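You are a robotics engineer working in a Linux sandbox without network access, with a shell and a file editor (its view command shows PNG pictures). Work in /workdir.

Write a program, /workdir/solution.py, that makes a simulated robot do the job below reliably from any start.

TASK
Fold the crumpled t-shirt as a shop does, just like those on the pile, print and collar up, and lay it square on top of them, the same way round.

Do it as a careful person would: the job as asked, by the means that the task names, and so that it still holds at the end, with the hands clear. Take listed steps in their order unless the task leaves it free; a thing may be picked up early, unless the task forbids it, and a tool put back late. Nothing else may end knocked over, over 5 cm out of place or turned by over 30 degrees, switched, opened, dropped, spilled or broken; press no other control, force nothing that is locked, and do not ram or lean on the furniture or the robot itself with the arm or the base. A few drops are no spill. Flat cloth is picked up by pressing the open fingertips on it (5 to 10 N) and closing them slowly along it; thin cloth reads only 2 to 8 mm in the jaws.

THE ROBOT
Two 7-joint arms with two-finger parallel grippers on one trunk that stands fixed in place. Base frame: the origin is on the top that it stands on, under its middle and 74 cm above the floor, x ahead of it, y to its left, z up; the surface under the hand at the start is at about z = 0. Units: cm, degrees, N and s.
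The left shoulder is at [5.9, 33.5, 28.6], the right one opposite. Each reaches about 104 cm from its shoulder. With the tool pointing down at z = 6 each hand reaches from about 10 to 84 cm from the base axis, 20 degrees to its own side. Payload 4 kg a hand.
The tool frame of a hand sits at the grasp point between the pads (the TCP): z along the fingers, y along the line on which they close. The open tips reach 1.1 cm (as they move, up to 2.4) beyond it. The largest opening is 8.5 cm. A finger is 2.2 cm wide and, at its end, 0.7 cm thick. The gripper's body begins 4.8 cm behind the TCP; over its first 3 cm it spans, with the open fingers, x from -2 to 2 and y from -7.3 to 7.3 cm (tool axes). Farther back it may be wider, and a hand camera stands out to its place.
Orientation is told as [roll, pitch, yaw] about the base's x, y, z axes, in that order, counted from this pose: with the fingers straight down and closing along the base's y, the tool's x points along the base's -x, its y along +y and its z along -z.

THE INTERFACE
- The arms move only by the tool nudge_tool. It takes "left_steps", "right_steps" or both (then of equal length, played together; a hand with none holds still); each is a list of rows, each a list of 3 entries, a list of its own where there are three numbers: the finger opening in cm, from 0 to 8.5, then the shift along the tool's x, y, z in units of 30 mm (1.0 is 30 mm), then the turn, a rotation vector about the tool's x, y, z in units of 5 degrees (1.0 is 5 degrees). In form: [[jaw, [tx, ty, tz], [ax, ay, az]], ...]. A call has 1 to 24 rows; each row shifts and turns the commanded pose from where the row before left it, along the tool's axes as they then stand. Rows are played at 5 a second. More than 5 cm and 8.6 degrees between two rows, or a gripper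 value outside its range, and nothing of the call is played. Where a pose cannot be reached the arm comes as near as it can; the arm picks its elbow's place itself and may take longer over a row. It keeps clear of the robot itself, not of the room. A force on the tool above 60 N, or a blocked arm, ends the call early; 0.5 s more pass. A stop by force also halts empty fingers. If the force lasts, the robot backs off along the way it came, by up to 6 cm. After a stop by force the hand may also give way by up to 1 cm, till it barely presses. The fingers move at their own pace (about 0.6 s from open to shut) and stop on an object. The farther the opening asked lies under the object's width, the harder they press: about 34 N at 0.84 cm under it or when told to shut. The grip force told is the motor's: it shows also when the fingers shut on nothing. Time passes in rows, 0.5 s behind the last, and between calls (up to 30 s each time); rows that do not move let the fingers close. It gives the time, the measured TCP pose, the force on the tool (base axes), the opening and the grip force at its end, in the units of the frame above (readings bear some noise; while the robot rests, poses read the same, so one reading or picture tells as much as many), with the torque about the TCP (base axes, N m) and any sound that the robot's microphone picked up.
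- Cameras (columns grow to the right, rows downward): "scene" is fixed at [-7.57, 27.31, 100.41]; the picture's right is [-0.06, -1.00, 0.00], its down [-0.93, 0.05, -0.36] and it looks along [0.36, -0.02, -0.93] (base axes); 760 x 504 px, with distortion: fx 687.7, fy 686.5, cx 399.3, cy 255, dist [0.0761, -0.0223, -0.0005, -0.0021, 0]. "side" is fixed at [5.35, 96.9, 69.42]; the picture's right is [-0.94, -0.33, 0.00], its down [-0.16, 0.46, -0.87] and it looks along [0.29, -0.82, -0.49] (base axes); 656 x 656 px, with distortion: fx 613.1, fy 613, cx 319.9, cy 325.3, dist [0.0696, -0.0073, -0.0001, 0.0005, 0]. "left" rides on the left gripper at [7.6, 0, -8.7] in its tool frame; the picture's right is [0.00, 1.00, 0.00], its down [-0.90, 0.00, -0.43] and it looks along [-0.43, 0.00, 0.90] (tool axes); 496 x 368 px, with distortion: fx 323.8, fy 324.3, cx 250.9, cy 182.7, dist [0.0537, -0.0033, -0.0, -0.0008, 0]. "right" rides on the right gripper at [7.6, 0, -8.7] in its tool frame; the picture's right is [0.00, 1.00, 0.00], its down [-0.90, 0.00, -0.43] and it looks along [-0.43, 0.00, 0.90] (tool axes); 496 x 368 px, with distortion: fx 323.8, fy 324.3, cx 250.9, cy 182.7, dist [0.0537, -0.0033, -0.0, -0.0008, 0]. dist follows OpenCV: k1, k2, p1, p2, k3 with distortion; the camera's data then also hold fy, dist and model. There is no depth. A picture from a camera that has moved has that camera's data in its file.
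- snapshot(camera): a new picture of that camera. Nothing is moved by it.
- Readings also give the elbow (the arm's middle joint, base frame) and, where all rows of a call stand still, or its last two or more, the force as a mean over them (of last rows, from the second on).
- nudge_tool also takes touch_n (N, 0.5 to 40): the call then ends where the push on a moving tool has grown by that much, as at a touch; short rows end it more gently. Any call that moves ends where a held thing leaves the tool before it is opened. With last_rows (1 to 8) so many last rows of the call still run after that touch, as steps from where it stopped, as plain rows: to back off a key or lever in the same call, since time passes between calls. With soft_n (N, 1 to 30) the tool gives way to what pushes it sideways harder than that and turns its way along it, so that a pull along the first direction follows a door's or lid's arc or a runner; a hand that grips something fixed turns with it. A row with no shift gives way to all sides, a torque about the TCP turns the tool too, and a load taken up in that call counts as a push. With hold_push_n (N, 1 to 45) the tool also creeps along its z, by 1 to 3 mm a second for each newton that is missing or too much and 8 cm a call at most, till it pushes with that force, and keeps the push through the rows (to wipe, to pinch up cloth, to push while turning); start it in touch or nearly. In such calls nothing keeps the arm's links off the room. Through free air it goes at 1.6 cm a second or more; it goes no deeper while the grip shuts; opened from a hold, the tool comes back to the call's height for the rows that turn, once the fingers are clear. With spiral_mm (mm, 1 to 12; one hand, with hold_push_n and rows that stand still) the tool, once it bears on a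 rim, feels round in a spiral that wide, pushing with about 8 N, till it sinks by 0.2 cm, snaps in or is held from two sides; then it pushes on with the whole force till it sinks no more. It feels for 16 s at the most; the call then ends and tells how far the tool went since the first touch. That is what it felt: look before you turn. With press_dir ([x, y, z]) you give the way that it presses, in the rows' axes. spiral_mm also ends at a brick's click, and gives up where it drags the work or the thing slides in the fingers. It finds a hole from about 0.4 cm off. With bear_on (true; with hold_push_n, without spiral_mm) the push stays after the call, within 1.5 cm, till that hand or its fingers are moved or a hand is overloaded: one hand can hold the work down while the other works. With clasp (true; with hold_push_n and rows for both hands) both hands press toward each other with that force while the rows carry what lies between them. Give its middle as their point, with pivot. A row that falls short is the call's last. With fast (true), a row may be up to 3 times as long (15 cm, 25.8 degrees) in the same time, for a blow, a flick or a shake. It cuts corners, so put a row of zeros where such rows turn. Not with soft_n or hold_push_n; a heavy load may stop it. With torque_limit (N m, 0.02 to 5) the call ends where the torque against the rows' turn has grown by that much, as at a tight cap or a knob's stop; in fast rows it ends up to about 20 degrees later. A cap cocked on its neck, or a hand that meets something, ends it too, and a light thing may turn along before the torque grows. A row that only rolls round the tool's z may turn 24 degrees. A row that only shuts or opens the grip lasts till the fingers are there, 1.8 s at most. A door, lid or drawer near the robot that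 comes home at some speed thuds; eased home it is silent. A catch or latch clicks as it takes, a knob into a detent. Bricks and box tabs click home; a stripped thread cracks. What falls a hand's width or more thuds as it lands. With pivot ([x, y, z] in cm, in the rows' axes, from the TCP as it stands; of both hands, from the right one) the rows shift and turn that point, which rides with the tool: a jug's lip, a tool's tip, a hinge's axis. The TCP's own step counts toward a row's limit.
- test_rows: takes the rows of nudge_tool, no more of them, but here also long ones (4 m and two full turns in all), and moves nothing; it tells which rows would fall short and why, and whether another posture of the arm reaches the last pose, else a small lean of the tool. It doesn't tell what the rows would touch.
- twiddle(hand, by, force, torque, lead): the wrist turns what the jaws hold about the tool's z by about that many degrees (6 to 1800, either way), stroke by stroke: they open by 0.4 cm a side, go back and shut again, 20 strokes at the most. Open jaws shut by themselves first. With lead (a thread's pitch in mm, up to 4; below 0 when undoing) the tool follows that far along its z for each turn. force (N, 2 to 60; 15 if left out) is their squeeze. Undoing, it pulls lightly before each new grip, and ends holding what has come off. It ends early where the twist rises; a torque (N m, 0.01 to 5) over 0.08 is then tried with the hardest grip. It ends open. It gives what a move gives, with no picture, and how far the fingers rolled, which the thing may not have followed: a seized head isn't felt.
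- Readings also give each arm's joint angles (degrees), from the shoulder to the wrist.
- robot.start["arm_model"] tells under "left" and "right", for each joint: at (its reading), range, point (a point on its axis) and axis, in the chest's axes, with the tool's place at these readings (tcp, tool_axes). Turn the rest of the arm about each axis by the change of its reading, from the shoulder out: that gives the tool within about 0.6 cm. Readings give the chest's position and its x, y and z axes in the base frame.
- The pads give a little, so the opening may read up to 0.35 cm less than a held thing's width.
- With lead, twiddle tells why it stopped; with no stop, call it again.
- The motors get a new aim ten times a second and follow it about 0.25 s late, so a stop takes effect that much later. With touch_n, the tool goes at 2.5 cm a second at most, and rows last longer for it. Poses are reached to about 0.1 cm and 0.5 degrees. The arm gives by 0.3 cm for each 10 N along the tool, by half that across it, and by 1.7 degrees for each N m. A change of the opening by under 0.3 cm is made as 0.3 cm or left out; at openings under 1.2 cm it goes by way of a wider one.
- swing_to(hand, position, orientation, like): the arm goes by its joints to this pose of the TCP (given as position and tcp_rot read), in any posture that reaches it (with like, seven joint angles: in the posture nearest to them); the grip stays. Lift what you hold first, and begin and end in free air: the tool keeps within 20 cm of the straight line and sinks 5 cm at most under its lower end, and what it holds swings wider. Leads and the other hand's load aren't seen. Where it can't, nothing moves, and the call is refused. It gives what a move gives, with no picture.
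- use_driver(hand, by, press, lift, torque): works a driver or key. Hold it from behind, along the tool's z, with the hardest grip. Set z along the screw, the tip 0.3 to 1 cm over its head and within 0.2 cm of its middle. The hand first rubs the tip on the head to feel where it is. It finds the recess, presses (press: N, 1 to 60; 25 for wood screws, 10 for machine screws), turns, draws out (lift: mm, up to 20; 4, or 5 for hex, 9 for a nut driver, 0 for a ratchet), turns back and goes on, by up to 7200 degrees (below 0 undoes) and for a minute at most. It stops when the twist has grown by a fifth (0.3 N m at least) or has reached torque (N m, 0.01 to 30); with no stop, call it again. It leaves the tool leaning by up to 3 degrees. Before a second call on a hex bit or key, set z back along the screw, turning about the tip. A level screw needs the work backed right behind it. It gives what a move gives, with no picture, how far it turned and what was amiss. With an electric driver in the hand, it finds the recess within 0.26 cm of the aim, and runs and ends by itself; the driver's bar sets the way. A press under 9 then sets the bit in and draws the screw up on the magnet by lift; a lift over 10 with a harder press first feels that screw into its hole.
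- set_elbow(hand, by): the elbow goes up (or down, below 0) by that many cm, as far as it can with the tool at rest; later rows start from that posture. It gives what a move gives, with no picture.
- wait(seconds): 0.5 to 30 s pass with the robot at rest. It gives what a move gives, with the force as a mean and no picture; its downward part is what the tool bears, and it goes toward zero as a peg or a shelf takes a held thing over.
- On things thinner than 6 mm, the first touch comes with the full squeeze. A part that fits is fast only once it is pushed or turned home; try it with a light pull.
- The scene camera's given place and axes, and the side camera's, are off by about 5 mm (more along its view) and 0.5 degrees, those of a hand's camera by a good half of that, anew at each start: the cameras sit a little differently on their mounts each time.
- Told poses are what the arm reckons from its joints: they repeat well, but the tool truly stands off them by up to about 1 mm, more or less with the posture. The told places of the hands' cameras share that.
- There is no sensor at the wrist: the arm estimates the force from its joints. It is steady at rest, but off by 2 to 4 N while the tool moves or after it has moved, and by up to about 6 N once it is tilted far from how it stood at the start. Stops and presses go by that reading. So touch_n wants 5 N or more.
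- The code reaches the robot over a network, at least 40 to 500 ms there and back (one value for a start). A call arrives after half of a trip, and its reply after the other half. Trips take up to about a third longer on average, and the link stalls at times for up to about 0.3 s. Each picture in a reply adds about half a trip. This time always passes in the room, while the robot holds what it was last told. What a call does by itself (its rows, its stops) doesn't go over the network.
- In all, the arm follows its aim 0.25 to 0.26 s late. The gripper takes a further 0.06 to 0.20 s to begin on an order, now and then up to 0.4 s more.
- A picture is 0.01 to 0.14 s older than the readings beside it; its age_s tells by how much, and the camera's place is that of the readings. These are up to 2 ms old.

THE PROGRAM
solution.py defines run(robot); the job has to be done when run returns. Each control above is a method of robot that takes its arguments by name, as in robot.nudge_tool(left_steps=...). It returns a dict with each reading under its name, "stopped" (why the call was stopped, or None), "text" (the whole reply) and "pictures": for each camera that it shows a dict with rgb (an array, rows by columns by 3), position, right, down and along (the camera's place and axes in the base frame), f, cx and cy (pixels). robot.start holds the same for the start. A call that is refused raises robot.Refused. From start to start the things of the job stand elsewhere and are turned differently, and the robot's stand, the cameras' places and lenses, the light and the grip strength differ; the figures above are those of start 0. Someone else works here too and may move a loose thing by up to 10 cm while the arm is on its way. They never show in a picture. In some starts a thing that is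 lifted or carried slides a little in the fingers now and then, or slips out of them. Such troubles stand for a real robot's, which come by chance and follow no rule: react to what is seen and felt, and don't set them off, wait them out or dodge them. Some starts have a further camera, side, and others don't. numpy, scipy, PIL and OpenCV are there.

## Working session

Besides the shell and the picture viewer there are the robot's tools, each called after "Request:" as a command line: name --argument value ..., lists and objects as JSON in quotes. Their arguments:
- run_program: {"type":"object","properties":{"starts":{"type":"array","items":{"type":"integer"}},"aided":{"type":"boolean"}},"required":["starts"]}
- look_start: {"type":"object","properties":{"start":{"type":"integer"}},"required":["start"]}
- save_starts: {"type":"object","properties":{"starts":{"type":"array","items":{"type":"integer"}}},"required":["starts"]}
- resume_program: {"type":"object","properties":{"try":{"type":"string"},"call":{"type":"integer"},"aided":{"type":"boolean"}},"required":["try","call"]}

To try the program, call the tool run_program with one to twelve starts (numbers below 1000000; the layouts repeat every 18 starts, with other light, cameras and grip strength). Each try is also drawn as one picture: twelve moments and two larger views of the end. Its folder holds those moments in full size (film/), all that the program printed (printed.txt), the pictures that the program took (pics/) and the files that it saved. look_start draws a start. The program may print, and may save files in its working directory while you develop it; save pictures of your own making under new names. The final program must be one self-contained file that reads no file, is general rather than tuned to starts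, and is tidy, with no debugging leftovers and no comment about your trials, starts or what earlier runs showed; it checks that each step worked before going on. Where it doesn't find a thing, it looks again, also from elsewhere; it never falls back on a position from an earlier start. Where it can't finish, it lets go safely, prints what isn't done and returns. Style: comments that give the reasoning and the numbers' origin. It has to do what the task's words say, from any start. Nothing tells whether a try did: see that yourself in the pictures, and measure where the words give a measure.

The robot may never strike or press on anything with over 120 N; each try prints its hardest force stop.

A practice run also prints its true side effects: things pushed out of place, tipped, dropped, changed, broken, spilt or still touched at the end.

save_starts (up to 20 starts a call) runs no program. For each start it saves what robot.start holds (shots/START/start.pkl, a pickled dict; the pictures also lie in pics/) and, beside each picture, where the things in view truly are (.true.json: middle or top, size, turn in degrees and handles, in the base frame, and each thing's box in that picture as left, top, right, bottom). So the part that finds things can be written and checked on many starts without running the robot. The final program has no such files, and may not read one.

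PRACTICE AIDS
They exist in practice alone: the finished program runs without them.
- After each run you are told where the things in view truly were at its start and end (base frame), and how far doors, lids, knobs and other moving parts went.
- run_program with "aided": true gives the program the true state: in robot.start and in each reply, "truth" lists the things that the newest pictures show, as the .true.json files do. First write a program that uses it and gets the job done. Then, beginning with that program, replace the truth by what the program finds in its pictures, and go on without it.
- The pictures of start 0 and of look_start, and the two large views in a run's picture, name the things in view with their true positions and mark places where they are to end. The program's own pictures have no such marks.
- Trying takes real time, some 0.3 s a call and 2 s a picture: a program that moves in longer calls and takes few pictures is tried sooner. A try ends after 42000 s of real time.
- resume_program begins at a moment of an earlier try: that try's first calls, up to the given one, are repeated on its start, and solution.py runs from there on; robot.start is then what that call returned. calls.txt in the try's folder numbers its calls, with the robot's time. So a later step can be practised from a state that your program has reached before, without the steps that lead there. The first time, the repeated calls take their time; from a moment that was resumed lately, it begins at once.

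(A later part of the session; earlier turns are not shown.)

View /workdir/view/a.png

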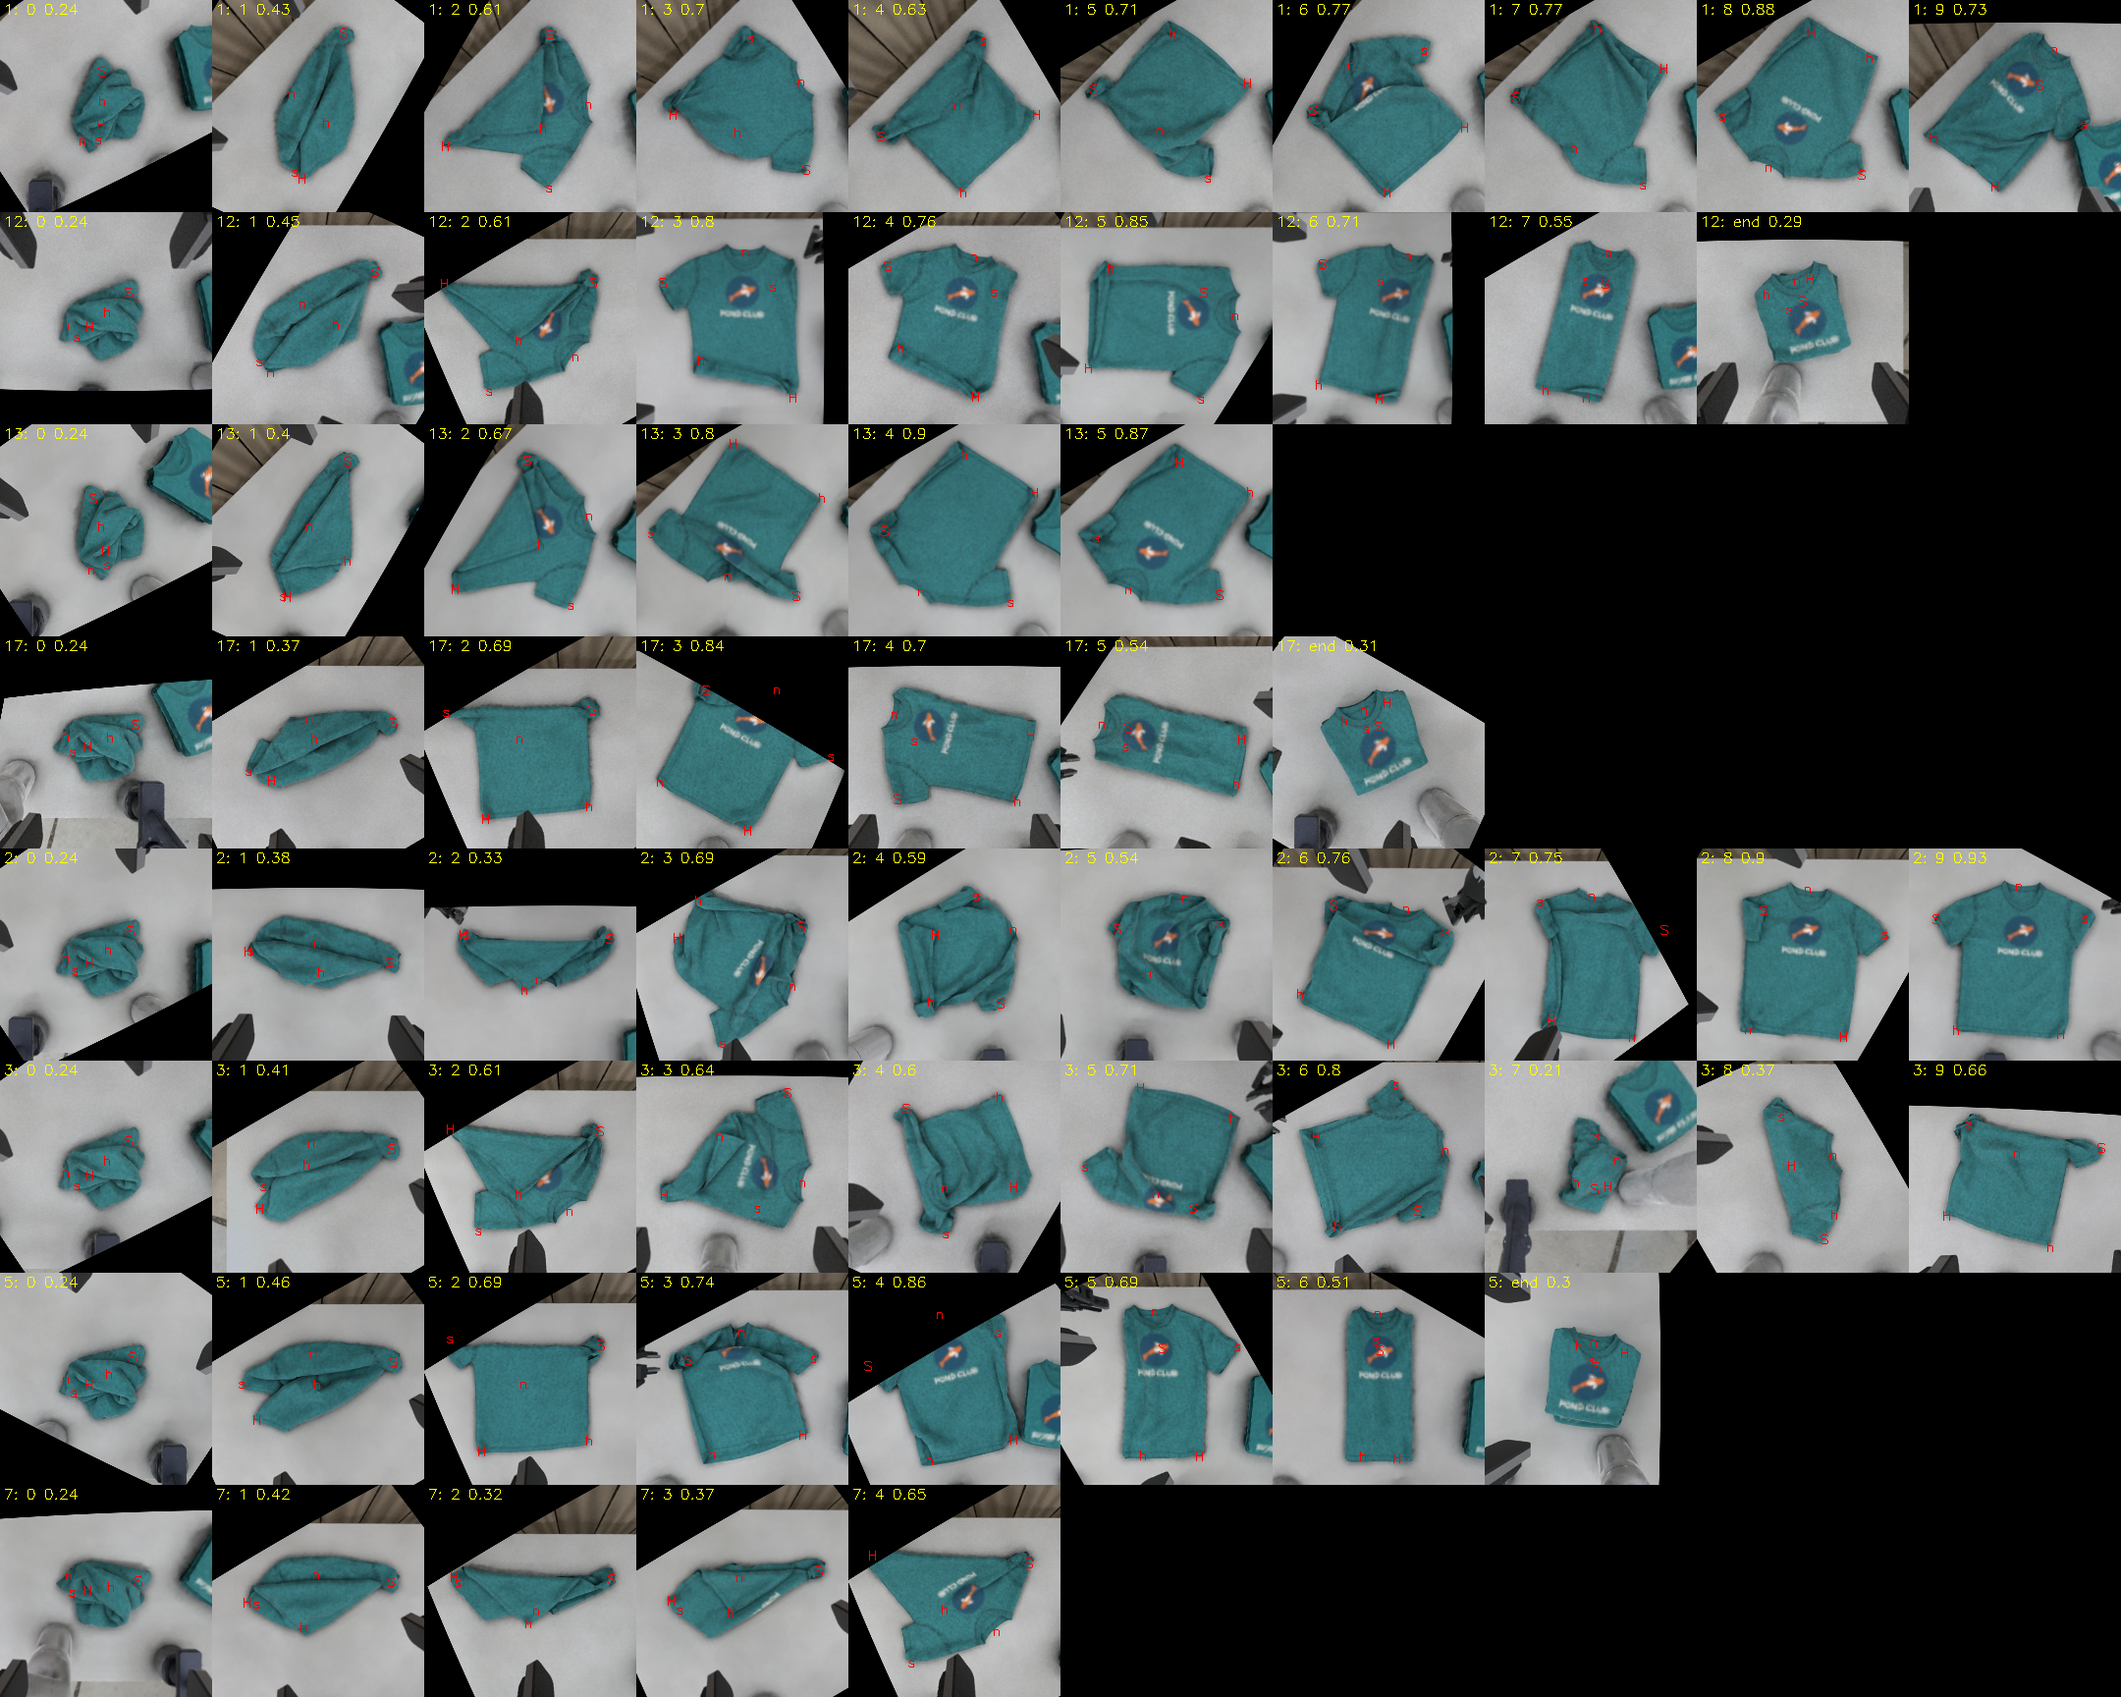

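```bash
cd /workdir && wc -l dev/*.py && cat build.sh && cat dev/a_base.py dev/b_room.py
```

```text
   259 dev/a_base.py
   102 dev/b_room.py
   237 dev/c_plan.py
   112 dev/d_arms.py
    64 dev/e_eyes.py
   253 dev/f_find.py
   304 dev/g_cloth.py
    79 dev/g_packet.py
   235 dev/h_job.py
    39 dev/harness.py
    69 dev/lib0.py
    23 dev/r_state.py
    11 dev/x1.py
    36 dev/x2.py
    34 dev/x3.py
    20 dev/x4.py
    24 dev/y1.py
    45 dev/y2.py
    25 dev/y3.py
     5 dev/y4.py
    33 dev/y5.py
    22 dev/y6.py
    50 dev/y_lib.py
  2081 total
#!/bin/bash
cd /workdir; cat dev/[a-h]_*.py "$@" dev/harness.py > solution.py; python3 -c "import ast;ast.parse(open('solution.py').read())"
import itertools
import re

import cv2
import numpy as np
from scipy import ndimage
from scipy.optimize import minimize
from scipy.sparse.csgraph import dijkstra
from scipy.spatial.transform import Rotation

HANDS = ('left', 'right')
OTHER = {'left': 'right', 'right': 'left'}
UP = np.array([0., 0., 1.])


class Trouble(Exception):
    """A step could not be planned, or did not go as planned."""


# ---------------------------------------------------------------- geometry

def unit(v):
    v = np.asarray(v, float)
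    return v / np.maximum(np.linalg.norm(v, axis=-1, keepdims=True), 1e-9)


def heading(deg):
    return np.array([np.cos(np.radians(deg)), np.sin(np.radians(deg))])


def bearing(v):
    return np.degrees(np.arctan2(v[1], v[0]))


def wrap(deg):
    return (deg + 180) % 360 - 180


def turn2(deg):
    c, s = heading(deg)
    return np.array([[c, -s], [s, c]])


def at(xy, z):
    return np.array([xy[0], xy[1], z], float)


class Frame:
    """Axes on the table whose y points to a shirt's collar; `outline` is the shirt's, in these axes."""
    outline = None

    def __init__(self, origin, collar):
        self.origin, self.collar, self.axes = origin, collar, turn2(collar - 90)

    def world(self, xy):
        return self.origin + np.asarray(xy, float) @ self.axes.T

    def local(self, xy):
        return (xy - self.origin) @ self.axes

    def side_at(self, side, y):
        """How far out the cloth reaches on this side (1 or -1) at this y."""
        near = self.outline[abs(self.outline[:, 1] - y) < 1]
        return (side * near[:, 0]).max() if len(near) else 0.

    def end_at(self, end, x):
        """The y that the cloth reaches at this x, toward the collar (1) or the hem (-1)."""
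        near = self.outline[abs(self.outline[:, 0] - x) < 1]
        return end * (end * near[:, 1]).max() if len(near) else -20.


def about(axis, deg):
    """Rotation matrices about base axis 0, 1 or 2; deg may be an array."""
    a = np.radians(np.asarray(deg, float))
    i, j = (axis + 1) % 3, (axis + 2) % 3
    R = np.zeros(a.shape + (3, 3))
    R[..., axis, axis] = 1
    R[..., i, i] = R[..., j, j] = np.cos(a)
    R[..., j, i] = np.sin(a)
    R[..., i, j] = -np.sin(a)
    return R


TOOL_DOWN = np.diag([-1., 1., -1.])


def tool(yaw, pitch=0., roll=0.):
    """Tool axes for told angles. At pitch 0 the hand's camera looks toward the yaw;
    a positive pitch tips the fingers toward the camera's side."""
    return about(2, yaw) @ about(1, pitch) @ about(0, roll) @ TOOL_DOWN


def told_angles(R):
    return Rotation.from_matrix(R @ TOOL_DOWN).as_euler('xyz', degrees=True)


def turn_between(A, B):
    return Rotation.from_matrix(A.T @ B).as_rotvec(degrees=True)


# ---------------------------------------------------------------- cameras

def project(cam, points):
    """Pixels of base-frame points; far outside the picture for what the lens cannot see."""
    d = np.asarray(points, float) - cam['position']
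    depth = d @ cam['along']
    x, y = (d @ cam[k] / np.maximum(depth, 1e-3) for k in ('right', 'down'))
    k1, k2, p1, p2, k3 = cam.get('dist', np.zeros(5))
    r2 = np.minimum(x * x + y * y, 2.0)
    gain = 1 + r2 * (k1 + r2 * (k2 + r2 * k3))
    u = x * gain + 2 * p1 * x * y + p2 * (r2 + 2 * x * x)
    v = y * gain + 2 * p2 * x * y + p1 * (r2 + 2 * y * y)
    pixel = np.stack([cam['cx'] + cam['f'] * u, cam['cy'] + cam.get('fy', cam['f']) * v], -1)
    return np.where(((depth < 1) | (r2 >= 2.0))[..., None], -1e4, pixel)


def on_plane(cam, pixels, z):
    """Where the rays through these pixels meet the level z."""
    K = np.array([[cam['f'], 0, cam['cx']], [0, cam.get('fy', cam['f']), cam['cy']], [0, 0, 1]])
    xy = cv2.undistortPoints(np.asarray(pixels, float).reshape(-1, 1, 2), K,
                             np.asarray(cam.get('dist', np.zeros(5)), float)).reshape(-1, 2)
    ray = xy[:, :1] * cam['right'] + xy[:, 1:] * cam['down'] + cam['along']
    reach = (z - cam['position'][2]) / np.minimum(ray[:, 2], -0.05)
    return (cam['position'] + ray * reach[:, None])[:, :2]


class Chart:
    """A square map of a level plane; its columns run along `angle`, its rows 90 degrees on."""

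    def __init__(self, centre, half, scale, angle=0.):
        self.centre, self.scale, self.axes = np.asarray(centre, float), scale, turn2(angle)
        self.n = int(2 * half * scale)

    def world(self, pixels):
        return self.centre + (np.asarray(pixels) - (self.n - 1) / 2) / self.scale @ self.axes.T

    def pixel(self, xy):
        return (np.asarray(xy) - self.centre) @ self.axes * self.scale + (self.n - 1) / 2

    def cells(self):
        return self.world(np.stack(np.meshgrid(np.arange(self.n), np.arange(self.n)), -1))

    def warp(self, cam, z, *images):
        xy = self.cells()
        uv = project(cam, np.dstack([xy, np.full(xy.shape[:2], z)])).astype(np.float32)
        return [cv2.remap(np.asarray(im, np.float32), uv[..., 0], uv[..., 1], cv2.INTER_LINEAR) for im in images]

    def fill(self, polygon):
        out = np.zeros((self.n, self.n), np.uint8)
        cv2.fillPoly(out, [np.round(self.pixel(polygon) * 16).astype(np.int32)], 1, shift=4)
        return out > 0

    def read(self, image, xy):
        p = self.pixel(xy)
        return ndimage.map_coordinates(np.asarray(image, np.float32), [p[..., 1], p[..., 0]], order=1, mode='nearest')


def disc(radius):
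    r = max(1, int(round(radius)))
    return cv2.getStructuringElement(cv2.MORPH_ELLIPSE, (2 * r + 1, 2 * r + 1))


def grow(mask, radius):
    return cv2.dilate(mask.astype(np.uint8), disc(radius)) > 0


def shrink(mask, radius):
    return cv2.erode(mask.astype(np.uint8), disc(radius)) > 0


# ---------------------------------------------------------------- the robot's body

# Link lengths as read off robot.start['arm_model']; its side offsets (under 1 cm) are left to the margins.
SHOULDER = {'left': np.array([6., 33., 28.6]), 'right': np.array([6., -33., 28.6])}
MIRROR = {'left': 1, 'right': -1}
UPPER_ARM, FOREARM, WRIST_TO_TCP = 42.1, 31.4, 31.0
JOINT_LIMIT = np.array([175, 126, 175, 145, 175, 117, 175])
LENS = np.array([7.6, 0., -8.7])
LENS_PITCH = 25.5  # the pitch at which a hand's camera looks straight down
# Balls (x, y, z, radius) that cover the hand, in tool axes: fingers, knuckles, body, camera, wrist module.
HAND_BALLS = np.array([[0, 2, -1, 2.2], [0, -2, -1, 2.2], [0, 4, -6, 3.4], [0, -4, -6, 3.4], [0, 0, -11, 4.8],
                       [8, 0, -9.5, 2.8], [0, 0, -16, 4.6], [5.5, 2.5, -16, 3], [5.5, -2.5, -16, 3],
                       [0, 0, -21, 4.6], [0, 0, -26, 4.8], [0, 0, -31, 6]])
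# Balls that cover the camera mast between the arms, as triangulated from the fixed cameras.
MAST = np.array([[1.5, 0, 5, 6], [-6, 0, 7, 6], [-12, 0, 78, 9]]
                + [[0.5 - 0.22 * z, 0, z, 3] for z in range(12, 76, 4)])


def forward(hand, q):
    """Elbow, wrist and tool axes for joint angles q[..., 7]."""
    q, s = np.asarray(q, float), MIRROR[hand]
    R = about(2, -s * q[..., 0]) @ about(1, q[..., 1])
    elbow = SHOULDER[hand] + UPPER_ARM * R[..., 2]
    R = R @ about(2, s * q[..., 2]) @ about(1, q[..., 3])
    wrist = elbow + FOREARM * R[..., 2]
    return elbow, wrist, R @ about(2, s * q[..., 4]) @ about(1, q[..., 5]) @ about(2, s * q[..., 6] + 180)


def inverse(hand, p, R):
    """Joint angles with the elbow up, the posture the arm itself keeps to; NaN out of reach."""
    s = MIRROR[hand]
    w = p - WRIST_TO_TCP * R[..., 2] - SHOULDER[hand]
    azimuth = np.degrees(np.arctan2(w[..., 1], w[..., 0]))
    span = np.linalg.norm(w, axis=-1)
    with np.errstate(invalid='ignore'):
        bend = np.arccos((span ** 2 - UPPER_ARM ** 2 - FOREARM ** 2) / (2 * UPPER_ARM * FOREARM))
    lean = np.arccos(w[..., 2] / span) - np.arctan2(FOREARM * np.sin(bend), UPPER_ARM + FOREARM * np.cos(bend))
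    W = np.swapaxes(about(2, azimuth) @ about(1, np.degrees(lean + bend)), -1, -2) @ R
    wrist = np.degrees([np.arctan2(W[..., 1, 2], W[..., 0, 2]), np.arccos(np.clip(W[..., 2, 2], -1, 1)),
                        np.arctan2(-W[..., 2, 1], W[..., 2, 0])])
    return np.stack([-s * azimuth, np.degrees(lean), 0 * span, np.degrees(bend),
                     s * wrist[0], wrist[1], s * wrist[2]], -1)


def arm_balls(hand, q):
    """Balls [..., n, 4] that cover the moving links; the hand's come last."""
    elbow, wrist, R = forward(hand, q)
    shoulder = np.broadcast_to(SHOULDER[hand], elbow.shape)
    links = [shoulder + t * (elbow - shoulder) for t in np.linspace(0.16, 1, 7)]
    links += [elbow + t * (wrist - elbow) for t in (0.2, 0.4, 0.6, 0.8)]
    tcp = wrist + WRIST_TO_TCP * R[..., 2]
    centres = np.concatenate([np.stack(links, -2), tcp[..., None, :] + HAND_BALLS[:, :3] @ np.swapaxes(R, -1, -2)], -2)
    radii = np.r_[6, 5.2, 5, 5, 5, 5.5, 7, 5.5, 5, 5, 5, HAND_BALLS[:, 3]]
    return np.concatenate([centres, np.broadcast_to(radii[:, None], centres.shape[:-1] + (1,))], -1)


def column_balls(hand):
    return np.array([[*SHOULDER[hand][:2], z, r] for z, r in ((3, 5), (9, 5), (15, 5), (21, 5.5), (28, 7))])


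def gap_between(a, b):
    """The narrowest gap between two sets of balls."""
    d = np.linalg.norm(a[..., :, None, :3] - b[..., None, :, :3], axis=-1) - a[..., :, None, 3] - b[..., None, :, 3]
    return d.min((-1, -2))


def hidden_by_robot(cam, name, joints):
    """The pixels of a picture that the robot covers."""
    h, w = cam['rgb'].shape[:2]
    mask = np.zeros((h, w), np.uint8)
    balls = [MAST] + [column_balls(k) for k in HANDS]
    for k in HANDS:
        arm = arm_balls(k, joints[k])
        balls.append(arm[:-len(HAND_BALLS)] if k == name else arm)
    balls = np.vstack(balls)
    shell = unit([d for d in itertools.product((-1, 0, 1), repeat=3) if any(d)])
    for outline in project(cam, balls[:, None, :3] + shell * (balls[:, None, 3:] + 1.5)):
        outline = outline[outline[:, 0] > -5e3]
        if len(outline) > 2:
            cv2.fillConvexPoly(mask, cv2.convexHull(outline.astype(np.int32)), 1)
    if name in HANDS:
        # The hand's own open fingers: blocks from 4 cm out, and from just beyond their tips back.
        for side in (-1, 1):
            block = np.array(list(itertools.product((-1.25, 1.3), (4.05 * side, 5.5 * side), (1.3, -4.5)))) - LENS
            view = dict(cam, position=np.zeros(3), right=np.array([0, 1., 0]),
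                        down=np.array([-.902, 0, -.431]), along=np.array([-.431, 0, .902]))
            outline = np.vstack([project(view, block), [[w / 2 + side * w * 0.6, h * 0.9], [w / 2 + side * w * 0.6, h * 1.2]]])
            cv2.fillConvexPoly(mask, cv2.convexHull(outline.astype(np.int32)), 1)
    return mask > 0


# ---------------------------------------------------------------- the room

def cloth_pixels(rgb):
    """Teal and the print's blue. The table is grey and the wall brown, so neither lacks this much red."""
    r, g, b = np.moveaxis(cv2.GaussianBlur(np.asarray(rgb, np.float32), (0, 0), 0.7), -1, 0)
    return ((g + b) / 2 - r > 0.24 * np.maximum(g, b) + 3) & (b > 0.75 * g)


class Room:
    """The table top as a rectangle, and which of its sides have a wall, voted from every picture so far."""

    def __init__(self):
        self.chart = Chart((10, 0), 130, 1.0)
        self.seen, self.alike, self.joined, self.wood = np.zeros((4, self.chart.n, self.chart.n))
        # The robot stands on the table, so the strip that joins its three feet is table.
        self.feet = np.array([[x + dx, y + dy] for x, y in ((6, 33), (6, -33), (0, 0))
                              for dx, dy in ((3, 0), (-3, 0), (0, 3), (0, -3))], float)
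        self.top = self.chart.fill(cv2.convexHull(self.feet.astype(np.float32))[:, 0])
        self.pile, self.ease, self.waiting = None, None, {h: drawn_in(self, h) for h in HANDS}
        self.shaded = np.linalg.norm(self.chart.cells()[:, :, None] - self.feet, axis=-1).min(-1) < 6

    def add(self, cam):
        """Vote for the cells that are smooth and of the table's colour, and against the others."""
        rgb = cv2.GaussianBlur(cam['rgb'].astype(np.float32), (0, 0), 1.5) + 2
        light = np.log(rgb.mean(-1))
        rough = np.hypot(cv2.Sobel(light, -1, 1, 0), cv2.Sobel(light, -1, 0, 1)) / 8
        cloth = cloth_pixels(cam['rgb'])
        rgb, rough, free, cloth = self.chart.warp(cam, 0, rgb, cv2.dilate(rough, disc(1)), ~cam['hidden'], cloth)
        free = (free > 0.99) & ~grow(cloth > 0.2, 4) & ~self.shaded
        sample = free & self.top
        if sample.sum() < 40:
            return
        tint = np.log(np.maximum(rgb, 1) / np.median(rgb[sample], 0))
        light, warmth = tint.mean(-1), tint[..., 0] - tint[..., 2]
        alike = (abs(warmth) < 0.055) & (light > -0.35) & (light < 0.3) & (rough < 0.012)
        # Grey flagstones have the table's colour, but an edge always parts them from it.
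        parts = ndimage.label(alike & free)[0]
        self.joined += np.isin(parts, parts[sample & alike])
        self.alike += free & alike
        self.seen += free
        self.wood += free * ((warmth > 0.13) & (light < -0.3))

    def fit(self):
        """The rectangle round the feet that gathers the most votes; unseen cells count slightly against."""
        score = np.select([self.seen == 0, 2 * self.alike < self.seen, self.joined > 0], [-0.05, -8, 1], 0.3)
        best = max(self._fit_at(score, a) for a in range(0, 90, 3))
        _, self.angle, lo, hi = max(self._fit_at(score, best[1] + a) for a in np.arange(-2, 2.1, 0.5))
        self.axes, self.lo, self.hi = turn2(self.angle), np.array(lo), np.array(hi)
        self.corners = np.array([lo, (hi[0], lo[1]), hi, (lo[0], hi[1])]) @ self.axes.T
        self.top |= shrink(self.chart.fill(self.corners), 3) & (score > 0)
        self.sides = [(s * self.axes[:, k], s * bound[k]) for k in (0, 1) for s, bound in ((-1, lo), (1, hi))]
        cells = self.chart.cells()
        wood = []
        for i, (normal, offset) in enumerate(self.sides):
            k = 1 - i // 2
            beyond, along = cells @ normal - offset, cells @ self.axes[:, k]
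            strip = (beyond > 2) & (beyond < 14) & (along > lo[k]) & (along < hi[k])
            wood.append((self.wood[strip].sum() + 30) / (self.seen[strip].sum() + 50))
        # The table is pushed up to the wall with its woodiest long side; a sign on that wall is flush with the
        # edge. Any other side that may have a wall beyond it gets 15 cm of air.
        k = int(np.argmin(self.hi - self.lo))
        self.back = 2 * k + int(wood[2 * k + 1] > wood[2 * k])
        self.walls = [(normal, offset + (1 if i == self.back else 15)) for i, (normal, offset) in enumerate(self.sides)
                      if i == self.back or (wood[i] > 0.45 and i // 2 != k)]

    def _fit_at(self, score, angle):
        turned = Chart((0, 0), 130, 1.0, angle)
        total = cv2.integral(self.chart.read(score, turned.cells()).astype(np.float64))
        feet = turned.pixel(self.feet).astype(int)
        (u0, v0), (u1, v1) = feet.min(0), feet.max(0)
        a, b, c, d = u0, u1, v0, v1
        for _ in range(5):
            run = total[d] - total[c]
            a, b = np.argmin(run[:u0 + 1]), u1 + np.argmax(run[u1:])
            run = total[:, b] - total[:, a]
            c, d = np.argmin(run[:v0 + 1]), v1 + np.argmax(run[v1:])
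        half = turned.n / 2
        return run[d] - run[c], angle, (a - half, c - half), (b - half, d - half)

    def clearance(self, balls):
        """How far balls [..., n, 4] keep from the walls, the table and the pile."""
        xy, z, r = balls[..., :2], balls[..., 2], balls[..., 3]
        gap = z - r + 1
        for normal, offset in self.walls:
            gap = np.minimum(gap, offset - xy @ normal - r)
        if self.pile:
            outside = np.maximum(abs(self.pile.local(xy)) - self.pile.size / 2, 0)
            gap = np.minimum(gap, np.sqrt((outside ** 2).sum(-1) + np.maximum(z - self.pile.top, 0) ** 2) - r + 1)
        return gap.min(-1)

    def elbow_room(self, xy):
        """How far points on the table lie from the robot's feet, the pile and the wall; and from the open edges."""
        blocked = np.minimum(self.sides[self.back][1] + 1 - xy @ self.sides[self.back][0], 99)
        for x, y, r in ((6, 33, 5), (6, -33, 5), (0, 0, 5.5)):
            blocked = np.minimum(blocked, np.linalg.norm(xy - (x, y), axis=-1) - r)
        if self.pile:
            outside = abs(self.pile.local(xy)) - self.pile.size / 2 - 0.7
            blocked = np.minimum(blocked, np.linalg.norm(np.maximum(outside, 0), axis=-1) + np.minimum(outside.max(-1), 0))
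        # The fitted rectangle is about 1 cm shy of each true edge, whose blur votes against it.
        return blocked, np.min([offset + 1 - xy @ normal for normal, offset in self.sides], 0)
```

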